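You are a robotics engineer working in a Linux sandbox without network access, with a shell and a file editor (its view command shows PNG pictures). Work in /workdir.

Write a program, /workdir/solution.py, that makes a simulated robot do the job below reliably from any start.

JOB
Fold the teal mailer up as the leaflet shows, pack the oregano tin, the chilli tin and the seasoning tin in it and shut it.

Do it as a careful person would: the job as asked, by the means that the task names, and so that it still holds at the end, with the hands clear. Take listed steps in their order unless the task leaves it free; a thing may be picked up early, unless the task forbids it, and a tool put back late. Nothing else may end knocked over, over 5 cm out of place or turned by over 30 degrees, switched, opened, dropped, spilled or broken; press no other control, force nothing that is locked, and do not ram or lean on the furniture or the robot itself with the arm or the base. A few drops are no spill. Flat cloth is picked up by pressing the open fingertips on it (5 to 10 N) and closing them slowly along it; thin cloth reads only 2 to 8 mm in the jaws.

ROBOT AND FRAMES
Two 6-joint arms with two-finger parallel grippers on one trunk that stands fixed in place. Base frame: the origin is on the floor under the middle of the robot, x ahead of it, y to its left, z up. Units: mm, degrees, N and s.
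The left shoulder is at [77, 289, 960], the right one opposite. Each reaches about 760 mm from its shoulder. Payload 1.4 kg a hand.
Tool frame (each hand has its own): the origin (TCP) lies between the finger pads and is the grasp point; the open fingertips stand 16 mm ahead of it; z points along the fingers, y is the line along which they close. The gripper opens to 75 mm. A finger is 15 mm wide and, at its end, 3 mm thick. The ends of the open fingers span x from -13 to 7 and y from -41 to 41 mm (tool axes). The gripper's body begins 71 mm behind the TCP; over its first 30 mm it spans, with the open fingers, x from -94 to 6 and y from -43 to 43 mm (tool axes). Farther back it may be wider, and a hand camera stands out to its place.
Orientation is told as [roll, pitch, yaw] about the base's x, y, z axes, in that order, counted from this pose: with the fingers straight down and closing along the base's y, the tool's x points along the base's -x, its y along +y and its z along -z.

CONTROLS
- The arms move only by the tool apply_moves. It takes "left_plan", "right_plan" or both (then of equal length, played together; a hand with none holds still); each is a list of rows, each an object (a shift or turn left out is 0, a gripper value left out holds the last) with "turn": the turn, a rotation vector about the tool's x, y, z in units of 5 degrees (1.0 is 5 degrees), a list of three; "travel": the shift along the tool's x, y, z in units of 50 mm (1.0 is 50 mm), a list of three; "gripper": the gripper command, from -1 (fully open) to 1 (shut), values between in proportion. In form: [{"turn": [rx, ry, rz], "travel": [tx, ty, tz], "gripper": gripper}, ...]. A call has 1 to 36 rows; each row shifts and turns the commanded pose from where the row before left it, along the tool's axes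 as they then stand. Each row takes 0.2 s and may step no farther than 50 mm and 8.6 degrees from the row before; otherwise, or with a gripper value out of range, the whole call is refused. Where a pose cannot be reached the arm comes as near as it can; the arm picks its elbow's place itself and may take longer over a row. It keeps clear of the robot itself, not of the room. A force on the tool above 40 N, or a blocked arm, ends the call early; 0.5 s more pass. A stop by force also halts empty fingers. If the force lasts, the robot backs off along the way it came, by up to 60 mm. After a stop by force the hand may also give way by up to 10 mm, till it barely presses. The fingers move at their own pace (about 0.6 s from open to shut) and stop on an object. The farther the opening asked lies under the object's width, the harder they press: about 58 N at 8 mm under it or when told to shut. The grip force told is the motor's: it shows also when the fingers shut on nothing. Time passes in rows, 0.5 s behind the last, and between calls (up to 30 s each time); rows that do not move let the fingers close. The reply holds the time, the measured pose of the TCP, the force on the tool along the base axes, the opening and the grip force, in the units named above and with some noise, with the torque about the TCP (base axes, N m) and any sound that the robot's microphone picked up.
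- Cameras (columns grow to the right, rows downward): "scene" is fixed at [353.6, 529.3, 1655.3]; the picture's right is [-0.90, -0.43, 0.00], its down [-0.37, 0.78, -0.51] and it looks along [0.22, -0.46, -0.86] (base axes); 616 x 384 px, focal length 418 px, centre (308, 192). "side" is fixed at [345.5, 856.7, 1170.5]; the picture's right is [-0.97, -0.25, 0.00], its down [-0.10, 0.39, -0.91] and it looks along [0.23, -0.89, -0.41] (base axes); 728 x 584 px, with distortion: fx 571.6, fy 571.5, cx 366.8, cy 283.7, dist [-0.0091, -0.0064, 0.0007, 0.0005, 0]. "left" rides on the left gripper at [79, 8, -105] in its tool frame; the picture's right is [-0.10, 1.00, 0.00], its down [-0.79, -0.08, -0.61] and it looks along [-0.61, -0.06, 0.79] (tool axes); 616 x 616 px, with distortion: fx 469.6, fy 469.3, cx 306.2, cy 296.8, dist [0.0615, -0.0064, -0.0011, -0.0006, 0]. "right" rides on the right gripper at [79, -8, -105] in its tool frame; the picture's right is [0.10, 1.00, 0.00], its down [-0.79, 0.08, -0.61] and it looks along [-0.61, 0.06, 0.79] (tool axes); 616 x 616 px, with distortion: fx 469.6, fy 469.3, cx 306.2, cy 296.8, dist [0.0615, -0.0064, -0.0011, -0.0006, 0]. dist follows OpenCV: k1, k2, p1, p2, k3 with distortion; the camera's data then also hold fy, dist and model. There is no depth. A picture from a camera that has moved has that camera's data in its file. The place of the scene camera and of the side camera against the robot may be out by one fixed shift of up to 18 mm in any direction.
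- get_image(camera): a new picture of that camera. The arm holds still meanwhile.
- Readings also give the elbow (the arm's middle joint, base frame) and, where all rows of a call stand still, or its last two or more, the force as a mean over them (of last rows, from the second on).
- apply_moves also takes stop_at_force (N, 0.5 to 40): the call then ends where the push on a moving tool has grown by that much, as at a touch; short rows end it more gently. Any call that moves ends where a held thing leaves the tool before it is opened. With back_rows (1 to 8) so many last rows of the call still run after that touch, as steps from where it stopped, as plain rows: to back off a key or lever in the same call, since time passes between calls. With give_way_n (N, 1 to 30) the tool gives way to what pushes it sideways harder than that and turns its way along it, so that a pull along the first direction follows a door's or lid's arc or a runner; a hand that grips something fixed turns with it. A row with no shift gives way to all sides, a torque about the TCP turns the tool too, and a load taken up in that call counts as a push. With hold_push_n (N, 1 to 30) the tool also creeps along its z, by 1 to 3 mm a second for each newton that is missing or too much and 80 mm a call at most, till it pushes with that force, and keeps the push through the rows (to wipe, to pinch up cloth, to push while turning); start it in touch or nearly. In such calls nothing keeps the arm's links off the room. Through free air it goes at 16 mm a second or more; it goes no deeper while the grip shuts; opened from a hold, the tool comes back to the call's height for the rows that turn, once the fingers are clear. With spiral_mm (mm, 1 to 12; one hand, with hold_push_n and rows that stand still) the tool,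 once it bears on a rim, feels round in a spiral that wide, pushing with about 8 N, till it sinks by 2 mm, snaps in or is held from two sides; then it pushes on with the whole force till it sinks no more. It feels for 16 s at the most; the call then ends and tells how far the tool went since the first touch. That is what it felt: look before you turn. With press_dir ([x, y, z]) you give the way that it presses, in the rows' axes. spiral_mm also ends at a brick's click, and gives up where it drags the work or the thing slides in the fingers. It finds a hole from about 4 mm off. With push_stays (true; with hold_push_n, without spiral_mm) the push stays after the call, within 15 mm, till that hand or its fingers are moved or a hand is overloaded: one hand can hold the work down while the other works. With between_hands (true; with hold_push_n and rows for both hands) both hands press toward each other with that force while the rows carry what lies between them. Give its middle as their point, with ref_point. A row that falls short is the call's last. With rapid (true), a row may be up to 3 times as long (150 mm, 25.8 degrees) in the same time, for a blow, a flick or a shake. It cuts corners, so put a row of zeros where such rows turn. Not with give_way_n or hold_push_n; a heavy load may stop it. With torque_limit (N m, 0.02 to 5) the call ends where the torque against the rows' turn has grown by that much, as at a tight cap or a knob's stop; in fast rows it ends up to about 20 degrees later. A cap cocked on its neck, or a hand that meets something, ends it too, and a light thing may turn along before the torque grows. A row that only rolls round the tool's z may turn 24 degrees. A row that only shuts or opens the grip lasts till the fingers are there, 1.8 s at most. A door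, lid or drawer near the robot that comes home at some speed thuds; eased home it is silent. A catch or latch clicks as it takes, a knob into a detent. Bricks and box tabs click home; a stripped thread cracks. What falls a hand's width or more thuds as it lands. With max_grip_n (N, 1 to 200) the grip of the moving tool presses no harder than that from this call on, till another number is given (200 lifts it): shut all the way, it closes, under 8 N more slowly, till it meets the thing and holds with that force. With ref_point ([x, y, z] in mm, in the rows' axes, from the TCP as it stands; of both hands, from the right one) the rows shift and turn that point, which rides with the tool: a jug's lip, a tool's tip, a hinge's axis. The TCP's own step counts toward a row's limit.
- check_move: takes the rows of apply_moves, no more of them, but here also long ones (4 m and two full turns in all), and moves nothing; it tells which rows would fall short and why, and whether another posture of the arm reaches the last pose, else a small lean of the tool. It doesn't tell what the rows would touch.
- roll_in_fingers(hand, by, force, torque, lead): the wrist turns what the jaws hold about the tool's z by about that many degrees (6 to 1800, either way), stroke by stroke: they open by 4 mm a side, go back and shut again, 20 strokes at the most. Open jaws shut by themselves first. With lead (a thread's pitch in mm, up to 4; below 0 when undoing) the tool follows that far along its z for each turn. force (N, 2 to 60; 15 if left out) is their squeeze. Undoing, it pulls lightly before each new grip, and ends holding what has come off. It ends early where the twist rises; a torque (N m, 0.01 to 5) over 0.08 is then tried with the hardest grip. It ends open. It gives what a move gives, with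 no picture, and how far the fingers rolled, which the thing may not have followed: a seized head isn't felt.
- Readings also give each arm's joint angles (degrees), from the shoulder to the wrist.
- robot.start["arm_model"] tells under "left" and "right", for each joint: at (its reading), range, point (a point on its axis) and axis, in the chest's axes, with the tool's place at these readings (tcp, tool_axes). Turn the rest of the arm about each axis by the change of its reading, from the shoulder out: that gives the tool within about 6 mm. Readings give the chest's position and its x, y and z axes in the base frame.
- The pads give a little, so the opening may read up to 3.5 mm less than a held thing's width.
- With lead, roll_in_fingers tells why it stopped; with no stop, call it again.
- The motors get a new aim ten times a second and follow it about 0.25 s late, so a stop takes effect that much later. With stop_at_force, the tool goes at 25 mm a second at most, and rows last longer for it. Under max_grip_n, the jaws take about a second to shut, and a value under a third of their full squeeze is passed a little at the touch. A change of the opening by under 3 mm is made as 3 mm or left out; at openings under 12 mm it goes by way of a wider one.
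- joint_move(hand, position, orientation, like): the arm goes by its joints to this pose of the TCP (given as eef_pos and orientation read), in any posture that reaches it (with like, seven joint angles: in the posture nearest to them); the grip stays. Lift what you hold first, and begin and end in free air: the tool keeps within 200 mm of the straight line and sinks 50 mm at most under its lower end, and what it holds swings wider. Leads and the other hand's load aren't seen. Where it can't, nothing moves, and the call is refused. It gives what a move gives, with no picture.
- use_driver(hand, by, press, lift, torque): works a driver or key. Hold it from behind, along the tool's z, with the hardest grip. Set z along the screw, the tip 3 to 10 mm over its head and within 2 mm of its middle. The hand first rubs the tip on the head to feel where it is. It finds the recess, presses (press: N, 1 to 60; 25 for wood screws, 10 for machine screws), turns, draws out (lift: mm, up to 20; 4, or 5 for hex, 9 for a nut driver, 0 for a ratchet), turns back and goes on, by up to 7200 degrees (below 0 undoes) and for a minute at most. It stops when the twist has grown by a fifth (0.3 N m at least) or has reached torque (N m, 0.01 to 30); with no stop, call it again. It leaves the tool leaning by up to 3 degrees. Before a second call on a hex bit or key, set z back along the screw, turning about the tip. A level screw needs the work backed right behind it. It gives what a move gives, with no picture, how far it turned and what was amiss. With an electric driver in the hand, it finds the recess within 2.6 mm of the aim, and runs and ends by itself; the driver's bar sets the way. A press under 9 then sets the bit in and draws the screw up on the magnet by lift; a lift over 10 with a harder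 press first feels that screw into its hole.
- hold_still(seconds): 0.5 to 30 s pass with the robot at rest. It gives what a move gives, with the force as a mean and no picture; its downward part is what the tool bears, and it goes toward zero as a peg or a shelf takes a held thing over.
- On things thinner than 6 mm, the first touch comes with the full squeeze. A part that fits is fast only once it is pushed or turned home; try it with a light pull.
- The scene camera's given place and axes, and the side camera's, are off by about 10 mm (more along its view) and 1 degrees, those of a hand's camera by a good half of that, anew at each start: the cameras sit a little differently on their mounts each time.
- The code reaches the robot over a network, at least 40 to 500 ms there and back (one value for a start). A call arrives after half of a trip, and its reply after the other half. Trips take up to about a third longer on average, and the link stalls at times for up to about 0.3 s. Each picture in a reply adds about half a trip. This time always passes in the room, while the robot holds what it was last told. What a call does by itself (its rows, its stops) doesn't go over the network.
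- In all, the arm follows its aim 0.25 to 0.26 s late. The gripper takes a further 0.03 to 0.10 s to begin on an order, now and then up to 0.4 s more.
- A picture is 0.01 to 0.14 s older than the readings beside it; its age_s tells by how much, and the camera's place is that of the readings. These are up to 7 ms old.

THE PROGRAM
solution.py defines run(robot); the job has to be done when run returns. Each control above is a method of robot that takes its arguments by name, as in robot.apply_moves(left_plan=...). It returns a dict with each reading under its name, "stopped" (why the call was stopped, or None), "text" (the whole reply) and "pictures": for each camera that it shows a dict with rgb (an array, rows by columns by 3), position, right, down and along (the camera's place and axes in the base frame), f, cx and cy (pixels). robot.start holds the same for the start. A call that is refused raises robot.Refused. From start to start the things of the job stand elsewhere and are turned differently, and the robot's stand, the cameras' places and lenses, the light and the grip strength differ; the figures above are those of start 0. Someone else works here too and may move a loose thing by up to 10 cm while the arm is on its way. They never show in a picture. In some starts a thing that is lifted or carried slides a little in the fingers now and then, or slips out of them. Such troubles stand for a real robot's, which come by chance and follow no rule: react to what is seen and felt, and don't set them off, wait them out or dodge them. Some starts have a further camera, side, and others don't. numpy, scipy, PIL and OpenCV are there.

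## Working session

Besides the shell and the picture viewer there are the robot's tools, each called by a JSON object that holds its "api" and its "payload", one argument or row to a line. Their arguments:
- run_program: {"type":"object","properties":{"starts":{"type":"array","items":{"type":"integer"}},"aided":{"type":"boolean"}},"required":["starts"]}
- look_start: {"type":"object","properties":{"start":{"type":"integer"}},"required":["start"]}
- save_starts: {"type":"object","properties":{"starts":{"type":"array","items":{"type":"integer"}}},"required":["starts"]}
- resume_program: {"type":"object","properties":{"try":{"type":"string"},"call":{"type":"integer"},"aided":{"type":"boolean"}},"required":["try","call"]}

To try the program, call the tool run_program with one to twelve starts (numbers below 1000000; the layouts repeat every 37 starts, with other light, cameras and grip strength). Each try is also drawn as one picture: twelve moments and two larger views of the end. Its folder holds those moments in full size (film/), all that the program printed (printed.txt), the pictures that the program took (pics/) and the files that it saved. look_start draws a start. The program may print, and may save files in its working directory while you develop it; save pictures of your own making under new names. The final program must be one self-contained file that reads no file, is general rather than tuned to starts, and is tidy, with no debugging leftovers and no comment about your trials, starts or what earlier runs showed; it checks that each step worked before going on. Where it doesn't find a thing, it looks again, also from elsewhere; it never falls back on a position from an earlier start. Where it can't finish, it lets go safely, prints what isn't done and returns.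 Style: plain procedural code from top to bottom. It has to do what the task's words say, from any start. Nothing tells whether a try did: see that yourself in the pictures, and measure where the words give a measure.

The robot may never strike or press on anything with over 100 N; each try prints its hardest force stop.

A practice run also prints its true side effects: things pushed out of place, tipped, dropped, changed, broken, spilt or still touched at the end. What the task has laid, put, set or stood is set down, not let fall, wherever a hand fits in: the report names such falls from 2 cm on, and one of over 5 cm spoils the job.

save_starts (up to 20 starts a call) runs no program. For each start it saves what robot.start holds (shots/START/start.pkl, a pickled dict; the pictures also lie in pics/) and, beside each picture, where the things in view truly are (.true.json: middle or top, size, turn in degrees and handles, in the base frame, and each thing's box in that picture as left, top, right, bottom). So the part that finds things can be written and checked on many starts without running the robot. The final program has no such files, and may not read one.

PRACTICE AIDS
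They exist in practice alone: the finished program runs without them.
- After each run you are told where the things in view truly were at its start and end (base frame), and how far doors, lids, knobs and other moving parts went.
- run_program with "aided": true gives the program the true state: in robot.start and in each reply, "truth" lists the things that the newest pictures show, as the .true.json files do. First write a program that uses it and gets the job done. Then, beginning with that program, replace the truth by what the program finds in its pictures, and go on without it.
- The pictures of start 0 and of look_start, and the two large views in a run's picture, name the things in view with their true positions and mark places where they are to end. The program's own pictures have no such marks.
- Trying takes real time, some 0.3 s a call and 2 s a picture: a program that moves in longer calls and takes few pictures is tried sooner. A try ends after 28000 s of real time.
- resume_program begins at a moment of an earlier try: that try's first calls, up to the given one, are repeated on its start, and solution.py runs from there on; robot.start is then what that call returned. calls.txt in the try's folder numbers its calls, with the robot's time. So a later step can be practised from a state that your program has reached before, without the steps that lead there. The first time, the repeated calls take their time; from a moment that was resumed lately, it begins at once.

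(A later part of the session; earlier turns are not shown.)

{"api": "run_program", "payload": {
  "starts": [230,231,232,233,234,235,236,237,244,252]
}}

```text
start 230: the program ran to its end; ended at 1800 s after 667 calls; force stops 0; side effects: none; picture: runs/088_start230/film.png
truly, at the start (base frame, mm): teal mailer middle [437.0, 240.0, 741.0], turned -65.0 degrees; oregano tin middle [660.0, -55.0, 753.0], turned 168.0 degrees; teal mailer inside top [441.0, 242.0, 743.0], turned -65.0 degrees; chilli tin middle [635.0, -129.0, 753.0], turned 151.0 degrees; seasoning tin middle [610.0, -203.0, 753.0], turned 165.0 degrees; teal mailer front wall middle [355.0, 202.0, 741.0], turned to 0.0 degrees (shut 90.0, open 0.0); teal mailer left front ear middle [305.0, 312.0, 741.0], turned to -0.0 degrees (shut 90.0, open 0.0); teal mailer right front ear middle [408.0, 93.0, 741.0], turned to -0.0 degrees (shut 90.0, open 0.0); teal mailer left outer wall middle [382.0, 358.0, 741.0], turned to -0.0 degrees (shut 90.0, open 0.0); teal mailer right outer wall middle [492.0, 122.0, 741.0], turned to -0.0 degrees (shut 90.0, open 0.0); teal mailer left wall top middle [367.0, 389.0, 741.0], turned to 0.0 degrees (shut 90.0, open 0.0); teal mailer back wall middle [519.0, 278.0, 741.0], turned to -0.0 degrees (shut 90.0, open 0.0); teal mailer right wall top middle [507.0, 91.0, 741.0], turned to 0.0 degrees (shut 90.0, open 0.0); teal mailer left inner wall middle [353.0, 421.0, 741.0], turned to 0.0 degrees (shut 90.0, open 0.0); teal mailer left back ear middle [467.0, 388.0, 741.0], turned to 0.0 degrees (shut 90.0, open 0.0); teal mailer right back ear middle [569.0, 168.0, 741.0], turned to 0.0 degrees (shut 90.0, open 0.0)
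truly, at the end (base frame, mm): teal mailer middle [395.0, 59.0, 741.0], turned -69.0 degrees; oregano tin middle [393.0, 106.0, 752.0], turned 169.0 degrees; teal mailer inside top [399.0, 60.0, 743.0], turned -69.0 degrees; chilli tin middle [425.0, 23.0, 752.0], turned 152.0 degrees; seasoning tin middle [380.0, 51.0, 752.0], turned 174.0 degrees; teal mailer left wall top middle [361.0, 148.0, 805.0], turned to 83.2 degrees (shut 90.0, open 0.0); teal mailer left outer wall middle [360.0, 151.0, 773.0], turned to 89.6 degrees (shut 90.0, open 0.0); teal mailer left back ear middle [392.0, 159.0, 771.0], turned to 89.5 degrees (shut 90.0, open 0.0); teal mailer left inner wall middle [363.0, 145.0, 774.0], turned to 96.1 degrees (shut 90.0, open 0.0); teal mailer left lid wing middle [365.0, 141.0, 779.0], turned to 89.5 degrees (shut 90.0, open 0.0); teal mailer left front ear middle [330.0, 136.0, 772.0], turned to 89.5 degrees (shut 90.0, open 0.0); teal mailer right front ear middle [397.0, -42.0, 772.0], turned to 89.5 degrees (shut 90.0, open 0.0); teal mailer right wall top middle [428.0, -30.0, 805.0], turned to 83.7 degrees (shut 90.0, open 0.0); teal mailer right outer wall middle [430.0, -33.0, 773.0], turned to 89.6 degrees (shut 90.0, open 0.0); teal mailer right inner wall middle [427.0, -26.0, 774.0], turned to 95.6 degrees (shut 90.0, open 0.0); teal mailer right lid wing middle [426.0, -22.0, 779.0], turned to 89.1 degrees (shut 90.0, open 0.0)
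truly, parts that move: teal mailer front wall turns from 90 (shut) to 0 (open) degrees: 0 at the start, 0 to 144.7 on the way, 89.3 at the end; teal mailer left front ear turns from 90 (shut) to 0 (open) degrees: -0 at the start, -23.2 to 153.2 on the way, 89.5 at the end; teal mailer right front ear turns from 90 (shut) to 0 (open) degrees: -0 at the start, -23.2 to 150.6 on the way, 89.5 at the end; teal mailer left outer wall turns from 90 (shut) to 0 (open) degrees: -0 at the start, -0 to 90.5 on the way, 89.6 at the end; teal mailer right outer wall turns from 90 (shut) to 0 (open) degrees: -0 at the start, -0 to 90.4 on the way, 89.6 at the end; teal mailer left wall top turns from 90 (shut) to 0 (open) degrees: 0 at the start, 0 to 99.6 on the way, 83.2 at the end; teal mailer back wall turns from 90 (shut) to 0 (open) degrees: -0 at the start, -0 to 145.8 on the way, 91.1 at the end; teal mailer right wall top turns from 90 (shut) to 0 (open) degrees: 0 at the start, -0.1 to 98.9 on the way, 83.7 at the end
The mailer is folded, packed and shut.

start 231: the program ran to its end; ended at 1501 s after 637 calls; force stops 0; side effects: none; picture: runs/088_start231/film.png
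truly, at the start (base frame, mm): teal mailer middle [419.0, 217.0, 741.0], turned -64.0 degrees; oregano tin middle [599.0, -138.0, 753.0], turned 89.0 degrees; teal mailer inside top [423.0, 219.0, 743.0], turned -64.0 degrees; chilli tin middle [522.0, -126.0, 753.0], turned 72.0 degrees; seasoning tin middle [445.0, -115.0, 753.0], turned 86.0 degrees; teal mailer front wall middle [338.0, 177.0, 741.0], turned to 0.0 degrees (shut 90.0, open 0.0); teal mailer right front ear middle [393.0, 69.0, 741.0], turned to -0.0 degrees (shut 90.0, open 0.0); teal mailer right outer wall middle [477.0, 101.0, 741.0], turned to -0.0 degrees (shut 90.0, open 0.0); teal mailer left front ear middle [286.0, 286.0, 741.0], turned to -0.0 degrees (shut 90.0, open 0.0); teal mailer right wall top middle [492.0, 69.0, 741.0], turned to 0.0 degrees (shut 90.0, open 0.0); teal mailer left outer wall middle [362.0, 334.0, 741.0], turned to -0.0 degrees (shut 90.0, open 0.0); teal mailer back wall middle [501.0, 257.0, 741.0], turned to -0.0 degrees (shut 90.0, open 0.0); teal mailer right back ear middle [553.0, 148.0, 741.0], turned to 0.0 degrees (shut 90.0, open 0.0); teal mailer right inner wall middle [507.0, 39.0, 741.0], turned to 0.0 degrees (shut 90.0, open 0.0); teal mailer left wall top middle [346.0, 365.0, 741.0], turned to 0.0 degrees (shut 90.0, open 0.0); teal mailer left back ear middle [446.0, 365.0, 741.0], turned to 0.0 degrees (shut 90.0, open 0.0)
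truly, at the end (base frame, mm): teal mailer middle [399.0, 72.0, 741.0], turned -68.0 degrees; oregano tin middle [399.0, 122.0, 752.0], turned 93.0 degrees; teal mailer inside top [403.0, 74.0, 743.0], turned -68.0 degrees; chilli tin middle [432.0, 38.0, 752.0], turned 78.0 degrees; seasoning tin middle [386.0, 67.0, 752.0], turned 83.0 degrees; teal mailer left wall top middle [364.0, 161.0, 805.0], turned to 86.5 degrees (shut 90.0, open 0.0); teal mailer left outer wall middle [363.0, 164.0, 773.0], turned to 89.6 degrees (shut 90.0, open 0.0); teal mailer left back ear middle [394.0, 173.0, 771.0], turned to 89.5 degrees (shut 90.0, open 0.0); teal mailer left inner wall middle [365.0, 157.0, 774.0], turned to 92.8 degrees (shut 90.0, open 0.0); teal mailer left lid wing middle [367.0, 154.0, 779.0], turned to 89.1 degrees (shut 90.0, open 0.0); teal mailer left front ear middle [333.0, 149.0, 772.0], turned to 89.5 degrees (shut 90.0, open 0.0); narrow packing tray middle [522.0, -126.0, 745.0], turned 82.0 degrees; teal mailer right front ear middle [404.0, -28.0, 772.0], turned to 89.5 degrees (shut 90.0, open 0.0); letter p block middle [532.0, 783.0, 753.0], turned -98.0 degrees; teal mailer right wall top middle [435.0, -16.0, 805.0], turned to 84.5 degrees (shut 90.0, open 0.0); teal mailer lid middle [400.0, 73.0, 802.0], turned to 91.1 degrees (shut 90.0, open 0.0)
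truly, parts that move: teal mailer front wall turns from 90 (shut) to 0 (open) degrees: 0 at the start, 0 to 141.9 on the way, 89.2 at the end; teal mailer right front ear turns from 90 (shut) to 0 (open) degrees: -0 at the start, -14.7 to 149.8 on the way, 89.5 at the end; teal mailer right outer wall turns from 90 (shut) to 0 (open) degrees: -0 at the start, -0 to 90.4 on the way, 89.6 at the end; teal mailer left front ear turns from 90 (shut) to 0 (open) degrees: -0 at the start, -14.7 to 156.4 on the way, 89.5 at the end; teal mailer right wall top turns from 90 (shut) to 0 (open) degrees: 0 at the start, -0.1 to 96.6 on the way, 84.5 at the end; teal mailer left outer wall turns from 90 (shut) to 0 (open) degrees: -0 at the start, -0 to 90.4 on the way, 89.6 at the end; teal mailer back wall turns from 90 (shut) to 0 (open) degrees: -0 at the start, -0 to 146.3 on the way, 91.2 at the end; teal mailer right back ear turns from 90 (shut) to 0 (open) degrees: 0 at the start, -27.7 to 145.9 on the way, 89.5 at the end
The mailer is folded, packed and shut.

start 232: the program ran to its end; ended at 2270 s after 899 calls; force stops 0; side effects: none; picture: runs/088_start232/film.png
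truly, at the start (base frame, mm): teal mailer middle [346.0, 259.0, 741.0], turned -97.0 degrees; oregano tin middle [500.0, -63.0, 753.0], turned 108.0 degrees; teal mailer inside top [350.0, 259.0, 743.0], turned -97.0 degrees; chilli tin middle [423.0, -78.0, 753.0], turned 91.0 degrees; seasoning tin middle [346.0, -92.0, 753.0], turned 105.0 degrees; teal mailer right outer wall middle [330.0, 130.0, 741.0], turned to -0.0 degrees (shut 90.0, open 0.0); narrow packing tray middle [423.0, -78.0, 745.0], turned 101.0 degrees; teal mailer front wall middle [257.0, 270.0, 741.0], turned to -0.0 degrees (shut 90.0, open 0.0); teal mailer back wall middle [436.0, 248.0, 741.0], turned to -0.0 degrees (shut 90.0, open 0.0); teal mailer right front ear middle [243.0, 150.0, 741.0], turned to -0.0 degrees (shut 90.0, open 0.0); teal mailer right wall top middle [326.0, 95.0, 741.0], turned to 0.0 degrees (shut 90.0, open 0.0); teal mailer right back ear middle [420.0, 128.0, 741.0], turned to 0.0 degrees (shut 90.0, open 0.0); teal mailer right inner wall middle [322.0, 61.0, 741.0], turned to 0.0 degrees (shut 90.0, open 0.0); teal mailer left outer wall middle [362.0, 388.0, 741.0], turned to -0.0 degrees (shut 90.0, open 0.0); teal mailer lid middle [525.0, 237.0, 741.0], turned to -0.0 degrees (shut 90.0, open 0.0); teal mailer right lid wing middle [512.0, 127.0, 741.0], turned to 0.0 degrees (shut 90.0, open 0.0)
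truly, at the end (base frame, mm): teal mailer middle [419.0, 120.0, 741.0], turned -66.0 degrees; oregano tin middle [412.0, 170.0, 752.0], turned 103.0 degrees; teal mailer inside top [423.0, 121.0, 743.0], turned -66.0 degrees; chilli tin middle [450.0, 84.0, 752.0], turned 84.0 degrees; seasoning tin middle [400.0, 113.0, 752.0], turned 99.0 degrees; teal mailer left wall top middle [380.0, 206.0, 805.0], turned to 87.4 degrees (shut 90.0, open 0.0); teal mailer left outer wall middle [378.0, 209.0, 773.0], turned to 89.6 degrees (shut 90.0, open 0.0); teal mailer left back ear middle [409.0, 220.0, 771.0], turned to 89.5 degrees (shut 90.0, open 0.0); teal mailer left inner wall middle [381.0, 203.0, 774.0], turned to 91.9 degrees (shut 90.0, open 0.0); teal mailer left lid wing middle [384.0, 199.0, 779.0], turned to 90.8 degrees (shut 90.0, open 0.0); teal mailer left front ear middle [350.0, 193.0, 772.0], turned to 89.5 degrees (shut 90.0, open 0.0); teal mailer lid middle [419.0, 120.0, 802.0], turned to 91.2 degrees (shut 90.0, open 0.0); narrow packing tray middle [423.0, -78.0, 745.0], turned 101.0 degrees; teal mailer back wall middle [472.0, 144.0, 773.0], turned to 91.1 degrees (shut 90.0, open 0.0); teal mailer tuck flap middle [368.0, 96.0, 772.0], turned to 88.4 degrees (shut 90.0, open 0.0); teal mailer front wall middle [365.0, 95.0, 773.0], turned to 89.3 degrees (shut 90.0, open 0.0)
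truly, parts that move: teal mailer right outer wall turns from 90 (shut) to 0 (open) degrees: -0 at the start, -0 to 90.4 on the way, 89.6 at the end; teal mailer front wall turns from 90 (shut) to 0 (open) degrees: -0 at the start, -0 to 154.4 on the way, 89.3 at the end; teal mailer back wall turns from 90 (shut) to 0 (open) degrees: -0 at the start, -0 to 143.8 on the way, 91.1 at the end; teal mailer right front ear turns from 90 (shut) to 0 (open) degrees: -0 at the start, -56.1 to 151.2 on the way, 89.5 at the end; teal mailer right wall top turns from 90 (shut) to 0 (open) degrees: 0 at the start, 0 to 99.1 on the way, 84.7 at the end; teal mailer right back ear turns from 90 (shut) to 0 (open) degrees: 0 at the start, -20.9 to 145.3 on the way, 89.5 at the end; teal mailer right inner wall turns from 90 (shut) to 0 (open) degrees: 0 at the start, 0 to 110.9 on the way, 94.6 at the end; teal mailer left outer wall turns from 90 (shut) to 0 (open) degrees: -0 at the start, -0 to 90.4 on the way, 89.6 at the end
Setback in rolling the left side wall over its ears: the left side wall does not lock.
The mailer is folded, packed and shut.

start 233: the program ran to its end; ended at 1548 s after 648 calls; force stops 0; side effects: none; picture: runs/088_start233/film.png
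truly, at the start (base frame, mm): teal mailer middle [380.0, 200.0, 741.0], turned -69.0 degrees; oregano tin middle [526.0, -163.0, 753.0], turned -132.0 degrees; teal mailer inside top [384.0, 202.0, 743.0], turned -69.0 degrees; chilli tin middle [577.0, -221.0, 753.0], turned -149.0 degrees; seasoning tin middle [629.0, -280.0, 753.0], turned -135.0 degrees; teal mailer right front ear middle [341.0, 55.0, 741.0], turned to -0.0 degrees (shut 90.0, open 0.0); teal mailer front wall middle [296.0, 167.0, 741.0], turned to 0.0 degrees (shut 90.0, open 0.0); teal mailer right outer wall middle [428.0, 79.0, 741.0], turned to -0.0 degrees (shut 90.0, open 0.0); teal mailer right wall top middle [440.0, 47.0, 741.0], turned to 0.0 degrees (shut 90.0, open 0.0); teal mailer right inner wall middle [453.0, 15.0, 741.0], turned to 0.0 degrees (shut 90.0, open 0.0); teal mailer left front ear middle [253.0, 281.0, 741.0], turned to -0.0 degrees (shut 90.0, open 0.0); teal mailer right back ear middle [507.0, 120.0, 741.0], turned to 0.0 degrees (shut 90.0, open 0.0); teal mailer back wall middle [465.0, 233.0, 741.0], turned to -0.0 degrees (shut 90.0, open 0.0); teal mailer left outer wall middle [333.0, 321.0, 741.0], turned to -0.0 degrees (shut 90.0, open 0.0); teal mailer left wall top middle [320.0, 354.0, 741.0], turned to 0.0 degrees (shut 90.0, open 0.0); teal mailer left back ear middle [419.0, 345.0, 741.0], turned to 0.0 degrees (shut 90.0, open 0.0)
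truly, at the end (base frame, mm): teal mailer middle [397.0, 88.0, 741.0], turned -68.0 degrees; oregano tin middle [393.0, 136.0, 752.0], turned -126.0 degrees; teal mailer inside top [400.0, 90.0, 743.0], turned -68.0 degrees; chilli tin middle [428.0, 51.0, 752.0], turned -132.0 degrees; seasoning tin middle [381.0, 79.0, 752.0], turned -112.0 degrees; teal mailer left wall top middle [361.0, 177.0, 805.0], turned to 82.0 degrees (shut 90.0, open 0.0); teal mailer left outer wall middle [360.0, 180.0, 773.0], turned to 89.6 degrees (shut 90.0, open 0.0); teal mailer left back ear middle [391.0, 189.0, 771.0], turned to 89.5 degrees (shut 90.0, open 0.0); teal mailer left inner wall middle [363.0, 173.0, 774.0], turned to 97.3 degrees (shut 90.0, open 0.0); teal mailer left lid wing middle [365.0, 170.0, 779.0], turned to 89.1 degrees (shut 90.0, open 0.0); teal mailer left front ear middle [331.0, 164.0, 772.0], turned to 89.5 degrees (shut 90.0, open 0.0); narrow packing tray middle [577.0, -220.0, 745.0], turned -139.0 degrees; teal mailer lid middle [397.0, 88.0, 802.0], turned to 91.2 degrees (shut 90.0, open 0.0); teal mailer back wall middle [451.0, 110.0, 773.0], turned to 91.1 degrees (shut 90.0, open 0.0); teal mailer right front ear middle [401.0, -12.0, 772.0], turned to 89.5 degrees (shut 90.0, open 0.0); teal mailer right wall top middle [432.0, 0.0, 805.0], turned to 85.9 degrees (shut 90.0, open 0.0)
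truly, parts that move: teal mailer right front ear turns from 90 (shut) to 0 (open) degrees: -0 at the start, -27.9 to 148.7 on the way, 89.5 at the end; teal mailer front wall turns from 90 (shut) to 0 (open) degrees: 0 at the start, 0 to 146.7 on the way, 89.2 at the end; teal mailer right outer wall turns from 90 (shut) to 0 (open) degrees: -0 at the start, -0 to 90.4 on the way, 89.6 at the end; teal mailer right wall top turns from 90 (shut) to 0 (open) degrees: 0 at the start, -0.1 to 98.8 on the way, 85.9 at the end; teal mailer right inner wall turns from 90 (shut) to 0 (open) degrees: 0 at the start, 0 to 110.4 on the way, 93.4 at the end; teal mailer left front ear turns from 90 (shut) to 0 (open) degrees: -0 at the start, -27.9 to 155.9 on the way, 89.5 at the end; teal mailer right back ear turns from 90 (shut) to 0 (open) degrees: 0 at the start, -10 to 145.1 on the way, 89.5 at the end; teal mailer back wall turns from 90 (shut) to 0 (open) degrees: -0 at the start, -0 to 145.5 on the way, 91.1 at the end
The mailer is folded, packed and shut.

start 234: the program ran to its end; ended at 1618 s after 625 calls; force stops 0; side effects: none; picture: runs/088_start234/film.png
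truly, at the start (base frame, mm): teal mailer middle [379.0, 58.0, 741.0], turned -66.0 degrees; oregano tin middle [316.0, -319.0, 753.0], turned -66.0 degrees; teal mailer inside top [383.0, 60.0, 743.0], turned -66.0 degrees; chilli tin middle [390.0, -296.0, 753.0], turned -83.0 degrees; seasoning tin middle [465.0, -273.0, 753.0], turned -69.0 degrees; teal mailer front wall middle [297.0, 21.0, 741.0], turned to 0.0 degrees (shut 90.0, open 0.0); narrow packing tray middle [390.0, -296.0, 745.0], turned -73.0 degrees; teal mailer left front ear middle [248.0, 132.0, 741.0], turned to -0.0 degrees (shut 90.0, open 0.0); teal mailer left outer wall middle [326.0, 177.0, 741.0], turned to -0.0 degrees (shut 90.0, open 0.0); teal mailer right front ear middle [348.0, -89.0, 741.0], turned to -0.0 degrees (shut 90.0, open 0.0); teal mailer left wall top middle [312.0, 209.0, 741.0], turned to 0.0 degrees (shut 90.0, open 0.0); teal mailer right outer wall middle [433.0, -60.0, 741.0], turned to -0.0 degrees (shut 90.0, open 0.0); teal mailer back wall middle [462.0, 96.0, 741.0], turned to -0.0 degrees (shut 90.0, open 0.0); teal mailer left inner wall middle [297.0, 240.0, 741.0], turned to 0.0 degrees (shut 90.0, open 0.0); teal mailer left back ear middle [411.0, 206.0, 741.0], turned to 0.0 degrees (shut 90.0, open 0.0); teal mailer right inner wall middle [461.0, -123.0, 741.0], turned to 0.0 degrees (shut 90.0, open 0.0)
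truly, at the end (base frame, mm): teal mailer middle [403.0, 81.0, 741.0], turned -73.0 degrees; oregano tin middle [404.0, 128.0, 752.0], turned 12.0 degrees; teal mailer inside top [407.0, 82.0, 743.0], turned -73.0 degrees; chilli tin middle [429.0, 39.0, 752.0], turned -17.0 degrees; seasoning tin middle [385.0, 73.0, 752.0], turned -58.0 degrees; narrow packing tray middle [390.0, -296.0, 745.0], turned -73.0 degrees; teal mailer left wall top middle [375.0, 172.0, 805.0], turned to 81.4 degrees (shut 90.0, open 0.0); teal mailer left outer wall middle [375.0, 175.0, 773.0], turned to 89.6 degrees (shut 90.0, open 0.0); teal mailer left back ear middle [406.0, 181.0, 771.0], turned to 89.5 degrees (shut 90.0, open 0.0); teal mailer left inner wall middle [377.0, 168.0, 775.0], turned to 97.9 degrees (shut 90.0, open 0.0); teal mailer left front ear middle [344.0, 162.0, 772.0], turned to 89.5 degrees (shut 90.0, open 0.0); teal mailer left lid wing middle [379.0, 164.0, 779.0], turned to 90.9 degrees (shut 90.0, open 0.0); letter p block middle [582.0, 633.0, 753.0], turned -98.0 degrees; letter z block middle [582.0, 697.0, 753.0], turned -170.0 degrees; letter r block middle [644.0, 605.0, 753.0], turned -176.0 degrees; letter a block middle [644.0, 665.0, 753.0], turned 168.0 degrees
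truly, parts that move: teal mailer front wall turns from 90 (shut) to 0 (open) degrees: 0 at the start, 0 to 142.8 on the way, 89.2 at the end; teal mailer left front ear turns from 90 (shut) to 0 (open) degrees: -0 at the start, -18 to 151.8 on the way, 89.5 at the end; teal mailer left outer wall turns from 90 (shut) to 0 (open) degrees: -0 at the start, -0 to 90.5 on the way, 89.6 at the end; teal mailer right front ear turns from 90 (shut) to 0 (open) degrees: -0 at the start, -18 to 156.3 on the way, 89.5 at the end; teal mailer left wall top turns from 90 (shut) to 0 (open) degrees: 0 at the start, 0 to 98.6 on the way, 81.4 at the end; teal mailer right outer wall turns from 90 (shut) to 0 (open) degrees: -0 at the start, -0 to 90.5 on the way, 89.6 at the end; teal mailer back wall turns from 90 (shut) to 0 (open) degrees: -0 at the start, -0 to 144.9 on the way, 91.2 at the end; teal mailer left inner wall turns from 90 (shut) to 0 (open) degrees: 0 at the start, 0 to 110.9 on the way, 97.9 at the end
The mailer is folded, packed and shut.

start 235: the program ran to its end; ended at 1675 s after 663 calls; force stops 0; side effects: none; picture: runs/088_start235/film.png
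truly, at the start (base frame, mm): teal mailer middle [402.0, 106.0, 741.0], turned -124.0 degrees; oregano tin middle [421.0, -212.0, 753.0], turned -76.0 degrees; teal mailer inside top [406.0, 103.0, 743.0], turned -124.0 degrees; chilli tin middle [498.0, -203.0, 753.0], turned -93.0 degrees; seasoning tin middle [576.0, -194.0, 753.0], turned -79.0 degrees; teal mailer front wall middle [328.0, 156.0, 741.0], turned to 0.0 degrees (shut 90.0, open 0.0); teal mailer right front ear middle [260.0, 56.0, 741.0], turned to -0.0 degrees (shut 90.0, open 0.0); teal mailer right outer wall middle [329.0, -2.0, 741.0], turned to -0.0 degrees (shut 90.0, open 0.0); teal mailer right wall top middle [309.0, -31.0, 741.0], turned to 0.0 degrees (shut 90.0, open 0.0); teal mailer right inner wall middle [290.0, -59.0, 741.0], turned to 0.0 degrees (shut 90.0, open 0.0); teal mailer left front ear middle [397.0, 256.0, 741.0], turned to -0.0 degrees (shut 90.0, open 0.0); teal mailer back wall middle [477.0, 54.0, 741.0], turned to -0.0 degrees (shut 90.0, open 0.0); teal mailer right back ear middle [408.0, -45.0, 741.0], turned to 0.0 degrees (shut 90.0, open 0.0); teal mailer left outer wall middle [476.0, 213.0, 741.0], turned to -0.0 degrees (shut 90.0, open 0.0); teal mailer left wall top middle [496.0, 242.0, 741.0], turned to 0.0 degrees (shut 90.0, open 0.0); teal mailer left back ear middle [544.0, 155.0, 741.0], turned to 0.0 degrees (shut 90.0, open 0.0)
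truly, at the end (base frame, mm): teal mailer middle [383.0, 63.0, 741.0], turned -67.0 degrees; oregano tin middle [378.0, 109.0, 752.0], turned -65.0 degrees; teal mailer inside top [386.0, 64.0, 743.0], turned -67.0 degrees; chilli tin middle [415.0, 28.0, 752.0], turned -83.0 degrees; seasoning tin middle [370.0, 54.0, 752.0], turned -69.0 degrees; narrow packing tray middle [502.0, -202.0, 745.0], turned -85.0 degrees; teal mailer left wall top middle [345.0, 150.0, 805.0], turned to 85.8 degrees (shut 90.0, open 0.0); letter p block middle [532.0, 683.0, 753.0], turned -98.0 degrees; teal mailer left back ear middle [374.0, 163.0, 771.0], turned to 89.5 degrees (shut 90.0, open 0.0); teal mailer left outer wall middle [343.0, 153.0, 773.0], turned to 89.6 degrees (shut 90.0, open 0.0); teal mailer left inner wall middle [346.0, 147.0, 774.0], turned to 93.5 degrees (shut 90.0, open 0.0); teal mailer left lid wing middle [348.0, 143.0, 779.0], turned to 89.1 degrees (shut 90.0, open 0.0); teal mailer left front ear middle [314.0, 137.0, 772.0], turned to 89.5 degrees (shut 90.0, open 0.0); letter r block middle [594.0, 655.0, 753.0], turned -176.0 degrees; letter z block middle [532.0, 747.0, 753.0], turned -170.0 degrees; teal mailer right front ear middle [390.0, -38.0, 772.0], turned to 89.5 degrees (shut 90.0, open 0.0)
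truly, parts that move: teal mailer front wall turns from 90 (shut) to 0 (open) degrees: 0 at the start, 0 to 149.2 on the way, 89.2 at the end; teal mailer right front ear turns from 90 (shut) to 0 (open) degrees: -0 at the start, -37.6 to 153 on the way, 89.5 at the end; teal mailer right outer wall turns from 90 (shut) to 0 (open) degrees: -0 at the start, -0 to 90.4 on the way, 89.6 at the end; teal mailer right wall top turns from 90 (shut) to 0 (open) degrees: 0 at the start, 0 to 98.8 on the way, 81.5 at the end; teal mailer right inner wall turns from 90 (shut) to 0 (open) degrees: 0 at the start, 0 to 111.7 on the way, 97.8 at the end; teal mailer left front ear turns from 90 (shut) to 0 (open) degrees: -0 at the start, -37.6 to 157.7 on the way, 89.5 at the end; teal mailer back wall turns from 90 (shut) to 0 (open) degrees: -0 at the start, -0 to 146.8 on the way, 91.2 at the end; teal mailer right back ear turns from 90 (shut) to 0 (open) degrees: 0 at the start, -27.9 to 144 on the way, 89.5 at the end
The mailer is folded, packed and shut.

start 236: the program ran to its end; ended at 1762 s after 746 calls; force stops 0; side effects: none; picture: runs/088_start236/film.png
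truly, at the start (base frame, mm): teal mailer middle [417.0, 237.0, 741.0], turned -113.0 degrees; oregano tin middle [510.0, -122.0, 753.0], turned -136.0 degrees; teal mailer inside top [421.0, 235.0, 743.0], turned -113.0 degrees; chilli tin middle [557.0, -184.0, 753.0], turned -153.0 degrees; seasoning tin middle [603.0, -247.0, 753.0], turned -139.0 degrees; teal mailer right front ear middle [288.0, 160.0, 741.0], turned to -0.0 degrees (shut 90.0, open 0.0); teal mailer right outer wall middle [366.0, 117.0, 741.0], turned to -0.0 degrees (shut 90.0, open 0.0); teal mailer front wall middle [334.0, 272.0, 741.0], turned to 0.0 degrees (shut 90.0, open 0.0); teal mailer right wall top middle [353.0, 85.0, 741.0], turned to 0.0 degrees (shut 90.0, open 0.0); teal mailer right inner wall middle [340.0, 53.0, 741.0], turned to 0.0 degrees (shut 90.0, open 0.0); teal mailer right back ear middle [452.0, 90.0, 741.0], turned to 0.0 degrees (shut 90.0, open 0.0); teal mailer back wall middle [500.0, 201.0, 741.0], turned to -0.0 degrees (shut 90.0, open 0.0); teal mailer left front ear middle [382.0, 383.0, 741.0], turned to -0.0 degrees (shut 90.0, open 0.0); teal mailer left outer wall middle [467.0, 356.0, 741.0], turned to -0.0 degrees (shut 90.0, open 0.0); teal mailer right lid wing middle [540.0, 65.0, 741.0], turned to 0.0 degrees (shut 90.0, open 0.0); teal mailer lid middle [582.0, 167.0, 741.0], turned to -0.0 degrees (shut 90.0, open 0.0)
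truly, at the end (base frame, mm): teal mailer middle [399.0, 116.0, 741.0], turned -70.0 degrees; oregano tin middle [395.0, 165.0, 752.0], turned -141.0 degrees; teal mailer inside top [403.0, 117.0, 743.0], turned -70.0 degrees; chilli tin middle [429.0, 78.0, 752.0], turned -145.0 degrees; seasoning tin middle [380.0, 108.0, 752.0], turned -124.0 degrees; teal mailer left wall top middle [366.0, 205.0, 805.0], turned to 82.1 degrees (shut 90.0, open 0.0); teal mailer left outer wall middle [365.0, 208.0, 773.0], turned to 89.6 degrees (shut 90.0, open 0.0); teal mailer left back ear middle [396.0, 216.0, 771.0], turned to 89.5 degrees (shut 90.0, open 0.0); teal mailer left inner wall middle [368.0, 202.0, 774.0], turned to 97.2 degrees (shut 90.0, open 0.0); teal mailer left lid wing middle [370.0, 198.0, 779.0], turned to 89.1 degrees (shut 90.0, open 0.0); teal mailer left front ear middle [335.0, 194.0, 772.0], turned to 89.5 degrees (shut 90.0, open 0.0); narrow packing tray middle [557.0, -185.0, 745.0], turned -143.0 degrees; letter p block middle [532.0, 733.0, 753.0], turned -98.0 degrees; teal mailer lid middle [400.0, 116.0, 802.0], turned to 91.3 degrees (shut 90.0, open 0.0); teal mailer back wall middle [454.0, 136.0, 773.0], turned to 91.0 degrees (shut 90.0, open 0.0); letter r block middle [594.0, 705.0, 753.0], turned -176.0 degrees
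truly, parts that move: teal mailer right front ear turns from 90 (shut) to 0 (open) degrees: -0 at the start, -24 to 158.3 on the way, 89.5 at the end; teal mailer right outer wall turns from 90 (shut) to 0 (open) degrees: -0 at the start, -0 to 90.5 on the way, 89.6 at the end; teal mailer front wall turns from 90 (shut) to 0 (open) degrees: 0 at the start, 0 to 145 on the way, 89.4 at the end; teal mailer right wall top turns from 90 (shut) to 0 (open) degrees: 0 at the start, -0.5 to 98.4 on the way, 84.8 at the end; teal mailer right inner wall turns from 90 (shut) to 0 (open) degrees: 0 at the start, -0.4 to 111 on the way, 94.5 at the end; teal mailer right back ear turns from 90 (shut) to 0 (open) degrees: 0 at the start, -6.9 to 146.7 on the way, 89.5 at the end; teal mailer back wall turns from 90 (shut) to 0 (open) degrees: -0 at the start, -0 to 142.7 on the way, 91 at the end; teal mailer left front ear turns from 90 (shut) to 0 (open) degrees: -0 at the start, -24 to 156 on the way, 89.5 at the end
The mailer is folded, packed and shut.

start 237: the program ran to its end; ended at 1699 s after 664 calls; force stops 0; side effects: none; picture: runs/088_start237/film.png
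truly, at the start (base frame, mm): teal mailer middle [436.0, 163.0, 741.0], turned -67.0 degrees; oregano tin middle [488.0, -137.0, 753.0], turned 179.0 degrees; teal mailer inside top [439.0, 165.0, 743.0], turned -67.0 degrees; chilli tin middle [477.0, -214.0, 753.0], turned 162.0 degrees; seasoning tin middle [466.0, -291.0, 753.0], turned 176.0 degrees; teal mailer front wall middle [352.0, 128.0, 741.0], turned to 0.0 degrees (shut 90.0, open 0.0); teal mailer left front ear middle [307.0, 241.0, 741.0], turned to -0.0 degrees (shut 90.0, open 0.0); teal mailer right front ear middle [400.0, 17.0, 741.0], turned to -0.0 degrees (shut 90.0, open 0.0); teal mailer left outer wall middle [386.0, 283.0, 741.0], turned to -0.0 degrees (shut 90.0, open 0.0); teal mailer right outer wall middle [486.0, 43.0, 741.0], turned to -0.0 degrees (shut 90.0, open 0.0); teal mailer left wall top middle [372.0, 315.0, 741.0], turned to 0.0 degrees (shut 90.0, open 0.0); teal mailer right wall top middle [499.0, 11.0, 741.0], turned to 0.0 degrees (shut 90.0, open 0.0); teal mailer back wall middle [519.0, 198.0, 741.0], turned to -0.0 degrees (shut 90.0, open 0.0); teal mailer left inner wall middle [359.0, 347.0, 741.0], turned to 0.0 degrees (shut 90.0, open 0.0); teal mailer right inner wall middle [512.0, -21.0, 741.0], turned to 0.0 degrees (shut 90.0, open 0.0); teal mailer left back ear middle [471.0, 309.0, 741.0], turned to 0.0 degrees (shut 90.0, open 0.0)
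truly, at the end (base frame, mm): teal mailer middle [391.0, 40.0, 741.0], turned -68.0 degrees; oregano tin middle [386.0, 89.0, 752.0], turned 178.0 degrees; teal mailer inside top [394.0, 41.0, 743.0], turned -68.0 degrees; chilli tin middle [423.0, 6.0, 752.0], turned 172.0 degrees; seasoning tin middle [376.0, 30.0, 752.0], turned -161.0 degrees; narrow packing tray middle [477.0, -214.0, 745.0], turned 172.0 degrees; teal mailer left wall top middle [354.0, 128.0, 805.0], turned to 82.4 degrees (shut 90.0, open 0.0); teal mailer left back ear middle [384.0, 140.0, 771.0], turned to 89.5 degrees (shut 90.0, open 0.0); teal mailer left outer wall middle [353.0, 131.0, 773.0], turned to 89.6 degrees (shut 90.0, open 0.0); teal mailer left inner wall middle [356.0, 124.0, 774.0], turned to 96.9 degrees (shut 90.0, open 0.0); teal mailer left lid wing middle [358.0, 121.0, 779.0], turned to 89.1 degrees (shut 90.0, open 0.0); teal mailer right front ear middle [396.0, -61.0, 772.0], turned to 89.5 degrees (shut 90.0, open 0.0); teal mailer left front ear middle [324.0, 115.0, 772.0], turned to 89.5 degrees (shut 90.0, open 0.0); teal mailer right wall top middle [427.0, -48.0, 805.0], turned to 85.9 degrees (shut 90.0, open 0.0); teal mailer right outer wall middle [428.0, -51.0, 773.0], turned to 89.6 degrees (shut 90.0, open 0.0); teal mailer right inner wall middle [425.0, -45.0, 774.0], turned to 93.4 degrees (shut 90.0, open 0.0)
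truly, parts that move: teal mailer front wall turns from 90 (shut) to 0 (open) degrees: 0 at the start, 0 to 145.2 on the way, 89.2 at the end; teal mailer left front ear turns from 90 (shut) to 0 (open) degrees: -0 at the start, -24.7 to 151.5 on the way, 89.5 at the end; teal mailer right front ear turns from 90 (shut) to 0 (open) degrees: -0 at the start, -24.7 to 150.6 on the way, 89.5 at the end; teal mailer left outer wall turns from 90 (shut) to 0 (open) degrees: -0 at the start, -0 to 90.4 on the way, 89.6 at the end; teal mailer right outer wall turns from 90 (shut) to 0 (open) degrees: -0 at the start, -0 to 90.4 on the way, 89.6 at the end; teal mailer left wall top turns from 90 (shut) to 0 (open) degrees: 0 at the start, 0 to 99.6 on the way, 82.4 at the end; teal mailer right wall top turns from 90 (shut) to 0 (open) degrees: 0 at the start, 0 to 98.5 on the way, 85.9 at the end; teal mailer back wall turns from 90 (shut) to 0 (open) degrees: -0 at the start, -0 to 146.2 on the way, 91.2 at the end
The mailer is folded, packed and shut.

start 244: the program ran to its end; ended at 1547 s after 635 calls; force stops 0; side effects: none; picture: runs/088_start244/film.png
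truly, at the start (base frame, mm): teal mailer middle [459.0, 67.0, 741.0], turned -123.0 degrees; oregano tin middle [740.0, -209.0, 753.0], turned 132.0 degrees; teal mailer inside top [462.0, 65.0, 743.0], turned -123.0 degrees; chilli tin middle [676.0, -253.0, 753.0], turned 115.0 degrees; seasoning tin middle [612.0, -298.0, 753.0], turned 129.0 degrees; teal mailer right front ear middle [318.0, 14.0, 741.0], turned to -0.0 degrees (shut 90.0, open 0.0); teal mailer right inner wall middle [350.0, -100.0, 741.0], turned to 0.0 degrees (shut 90.0, open 0.0); teal mailer front wall middle [383.0, 116.0, 741.0], turned to 0.0 degrees (shut 90.0, open 0.0); teal mailer right wall top middle [369.0, -71.0, 741.0], turned to 0.0 degrees (shut 90.0, open 0.0); teal mailer right outer wall middle [388.0, -42.0, 741.0], turned to -0.0 degrees (shut 90.0, open 0.0); teal mailer right back ear middle [468.0, -83.0, 741.0], turned to 0.0 degrees (shut 90.0, open 0.0); teal mailer right lid wing middle [550.0, -124.0, 741.0], turned to 0.0 degrees (shut 90.0, open 0.0); teal mailer left front ear middle [451.0, 217.0, 741.0], turned to -0.0 degrees (shut 90.0, open 0.0); teal mailer back wall middle [535.0, 17.0, 741.0], turned to -0.0 degrees (shut 90.0, open 0.0); teal mailer left outer wall middle [530.0, 176.0, 741.0], turned to -0.0 degrees (shut 90.0, open 0.0); teal mailer left wall top middle [549.0, 205.0, 741.0], turned to 0.0 degrees (shut 90.0, open 0.0)
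truly, at the end (base frame, mm): teal mailer middle [393.0, 78.0, 741.0], turned -75.0 degrees; oregano tin middle [399.0, 125.0, 752.0], turned 139.0 degrees; teal mailer inside top [397.0, 79.0, 743.0], turned -75.0 degrees; chilli tin middle [419.0, 41.0, 752.0], turned 123.0 degrees; seasoning tin middle [379.0, 73.0, 752.0], turned 141.0 degrees; teal mailer left wall top middle [369.0, 170.0, 805.0], turned to 80.5 degrees (shut 90.0, open 0.0); teal mailer left outer wall middle [368.0, 173.0, 773.0], turned to 89.6 degrees (shut 90.0, open 0.0); teal mailer left back ear middle [400.0, 178.0, 771.0], turned to 89.5 degrees (shut 90.0, open 0.0); teal mailer left inner wall middle [370.0, 166.0, 775.0], turned to 98.7 degrees (shut 90.0, open 0.0); teal mailer left front ear middle [337.0, 161.0, 772.0], turned to 89.5 degrees (shut 90.0, open 0.0); teal mailer left lid wing middle [371.0, 163.0, 779.0], turned to 89.1 degrees (shut 90.0, open 0.0); teal mailer right front ear middle [385.0, -22.0, 772.0], turned to 89.5 degrees (shut 90.0, open 0.0); teal mailer right wall top middle [417.0, -14.0, 805.0], turned to 82.0 degrees (shut 90.0, open 0.0); letter p block middle [632.0, 683.0, 753.0], turned -98.0 degrees; teal mailer right outer wall middle [418.0, -17.0, 773.0], turned to 89.6 degrees (shut 90.0, open 0.0); teal mailer lid middle [393.0, 78.0, 802.0], turned to 91.1 degrees (shut 90.0, open 0.0)
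truly, parts that move: teal mailer right front ear turns from 90 (shut) to 0 (open) degrees: -0 at the start, -27.9 to 147.5 on the way, 89.5 at the end; teal mailer right inner wall turns from 90 (shut) to 0 (open) degrees: 0 at the start, 0 to 111 on the way, 97.2 at the end; teal mailer front wall turns from 90 (shut) to 0 (open) degrees: 0 at the start, 0 to 146.8 on the way, 89.2 at the end; teal mailer right wall top turns from 90 (shut) to 0 (open) degrees: 0 at the start, 0 to 94.7 on the way, 82 at the end; teal mailer right outer wall turns from 90 (shut) to 0 (open) degrees: -0 at the start, -0 to 90.4 on the way, 89.6 at the end; teal mailer right back ear turns from 90 (shut) to 0 (open) degrees: 0 at the start, -24.2 to 143.6 on the way, 89.5 at the end; teal mailer right lid wing turns from 90 (shut) to 0 (open) degrees: 0 at the start, 0 to 153.6 on the way, 89.1 at the end; teal mailer left front ear turns from 90 (shut) to 0 (open) degrees: -0 at the start, -27.9 to 158.9 on the way, 89.5 at the end
The mailer is folded, packed and shut.

start 252: the program ran to its end; ended at 1694 s after 643 calls; force stops 0; side effects: none; picture: runs/088_start252/film.png
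truly, at the start (base frame, mm): teal mailer middle [459.0, 199.0, 741.0], turned -61.0 degrees; oregano tin middle [338.0, -179.0, 753.0], turned -68.0 degrees; teal mailer inside top [463.0, 201.0, 743.0], turned -61.0 degrees; chilli tin middle [413.0, -159.0, 753.0], turned -85.0 degrees; seasoning tin middle [489.0, -140.0, 753.0], turned -71.0 degrees; teal mailer front wall middle [380.0, 156.0, 741.0], turned to 0.0 degrees (shut 90.0, open 0.0); teal mailer left front ear middle [323.0, 262.0, 741.0], turned to -0.0 degrees (shut 90.0, open 0.0); narrow packing tray middle [413.0, -159.0, 745.0], turned -75.0 degrees; teal mailer left outer wall middle [396.0, 313.0, 741.0], turned to -0.0 degrees (shut 90.0, open 0.0); teal mailer right front ear middle [440.0, 50.0, 741.0], turned to -0.0 degrees (shut 90.0, open 0.0); teal mailer left wall top middle [379.0, 344.0, 741.0], turned to 0.0 degrees (shut 90.0, open 0.0); teal mailer left inner wall middle [363.0, 374.0, 741.0], turned to 0.0 degrees (shut 90.0, open 0.0); teal mailer right outer wall middle [522.0, 86.0, 741.0], turned to -0.0 degrees (shut 90.0, open 0.0); teal mailer back wall middle [539.0, 243.0, 741.0], turned to -0.0 degrees (shut 90.0, open 0.0); teal mailer left back ear middle [479.0, 349.0, 741.0], turned to 0.0 degrees (shut 90.0, open 0.0); teal mailer right wall top middle [539.0, 55.0, 741.0], turned to 0.0 degrees (shut 90.0, open 0.0)
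truly, at the end (base frame, mm): teal mailer middle [379.0, 87.0, 741.0], turned -68.0 degrees; oregano tin middle [375.0, 135.0, 752.0], turned -92.0 degrees; teal mailer inside top [383.0, 89.0, 743.0], turned -68.0 degrees; chilli tin middle [409.0, 48.0, 752.0], turned -87.0 degrees; seasoning tin middle [360.0, 78.0, 752.0], turned -67.0 degrees; teal mailer left wall top middle [344.0, 176.0, 805.0], turned to 85.7 degrees (shut 90.0, open 0.0); narrow packing tray middle [413.0, -159.0, 745.0], turned -75.0 degrees; teal mailer left back ear middle [374.0, 187.0, 771.0], turned to 89.5 degrees (shut 90.0, open 0.0); teal mailer left outer wall middle [343.0, 179.0, 773.0], turned to 89.6 degrees (shut 90.0, open 0.0); teal mailer left inner wall middle [345.0, 172.0, 774.0], turned to 93.6 degrees (shut 90.0, open 0.0); teal mailer left lid wing middle [348.0, 169.0, 779.0], turned to 89.1 degrees (shut 90.0, open 0.0); teal mailer left front ear middle [313.0, 163.0, 772.0], turned to 89.5 degrees (shut 90.0, open 0.0); teal mailer lid middle [379.0, 87.0, 802.0], turned to 91.1 degrees (shut 90.0, open 0.0); teal mailer back wall middle [433.0, 109.0, 773.0], turned to 91.2 degrees (shut 90.0, open 0.0); teal mailer right front ear middle [383.0, -14.0, 772.0], turned to 89.5 degrees (shut 90.0, open 0.0); teal mailer right wall top middle [414.0, -1.0, 805.0], turned to 83.8 degrees (shut 90.0, open 0.0)
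truly, parts that move: teal mailer front wall turns from 90 (shut) to 0 (open) degrees: 0 at the start, 0 to 145.3 on the way, 89.2 at the end; teal mailer left front ear turns from 90 (shut) to 0 (open) degrees: -0 at the start, -24.9 to 153.3 on the way, 89.5 at the end; teal mailer left outer wall turns from 90 (shut) to 0 (open) degrees: -0 at the start, -0 to 90.4 on the way, 89.6 at the end; teal mailer right front ear turns from 90 (shut) to 0 (open) degrees: -0 at the start, -24.9 to 152.5 on the way, 89.5 at the end; teal mailer left wall top turns from 90 (shut) to 0 (open) degrees: 0 at the start, 0 to 99.5 on the way, 85.7 at the end; teal mailer left inner wall turns from 90 (shut) to 0 (open) degrees: 0 at the start, 0 to 108.2 on the way, 93.6 at the end; teal mailer right outer wall turns from 90 (shut) to 0 (open) degrees: -0 at the start, -0 to 90.5 on the way, 89.6 at the end; teal mailer back wall turns from 90 (shut) to 0 (open) degrees: -0 at the start, -0 to 147 on the way, 91.2 at the end
The mailer is folded, packed and shut.
```

```bash
cd /workdir; cmp solution.py an/solution_088.py && echo same; python3 - <<'EOF'
import glob,cv2,numpy as np
ims=[]
for d in sorted(glob.glob('runs/088_*')):
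    p=sorted(glob.glob(d+'/pics/*.png'))[-2]
    im=cv2.resize(cv2.imread(p),(400,400),interpolation=cv2.INTER_AREA); cv2.putText(im,d[-3:],(5,25),0,.9,(0,255,255),2); ims.append(im)
cv2.imwrite('view/ends.png',np.vstack([np.hstack(ims[:5]),np.hstack(ims[5:])]))
EOF
ls runs/088_start232; ls runs/088_start232/pics/*.png | xargs -n1 basename | sed 's/.png//; s/_left/l/; s/_right/r/' | tr '\n' ' '
```

```text
same
calls.txt
film
film.png
pics
printed.txt
solution.py
000l 000r 000_scene 000_side 001_scene 002l 003r 007l 010l 012l 015l 017l 020l 022l 025l 028l 030l 033l 035l 038l 041l 043l 046l 048l 054l 056_scene 057l 058r 062l 065l 068l 070l 073l 075l 077l 080l 082l 085l 087l 090l 092l 096r 099r 101r 103r 106r 108r 110r 113r 115r 117r 120r 122r 126l 128l 130l 133l 136r 139r 141r 144l 149l 154l 159l 164l 169l 175l 179l 184l 190l 192l 215l 217l 224r 252l 254l 257l 264r 269r 274l 282r 284r 302r 304r 311r 313r 331r 333r 340r 342r 354r 357r 363r 365r 371r 373r 378r 380r 416r 418r 440l 442l 448l 450l 468l 470l 476l 478l 491l 493l 505l 507l 520l 522l 534l 536l 549l 551l 563l 565l 578l 580l 592l 594l 607l 609l 621l 623l 630l 632l 644l 646l 658l 660l 668l 670l 673r 686l 688l 721l 723l 728r 730r 732r 734r 743r 751r 753r 755r 762r 770r 772r 774r 776r 778r 785r 794r 798l 800l 802l 805r 808r 814r 816r 824r 826r 846r 848r 854l 856l 863l 865l 872l 874l 880l 882l 903l 905l 912l 914l 920l 922l 936r 963r 965r 
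```

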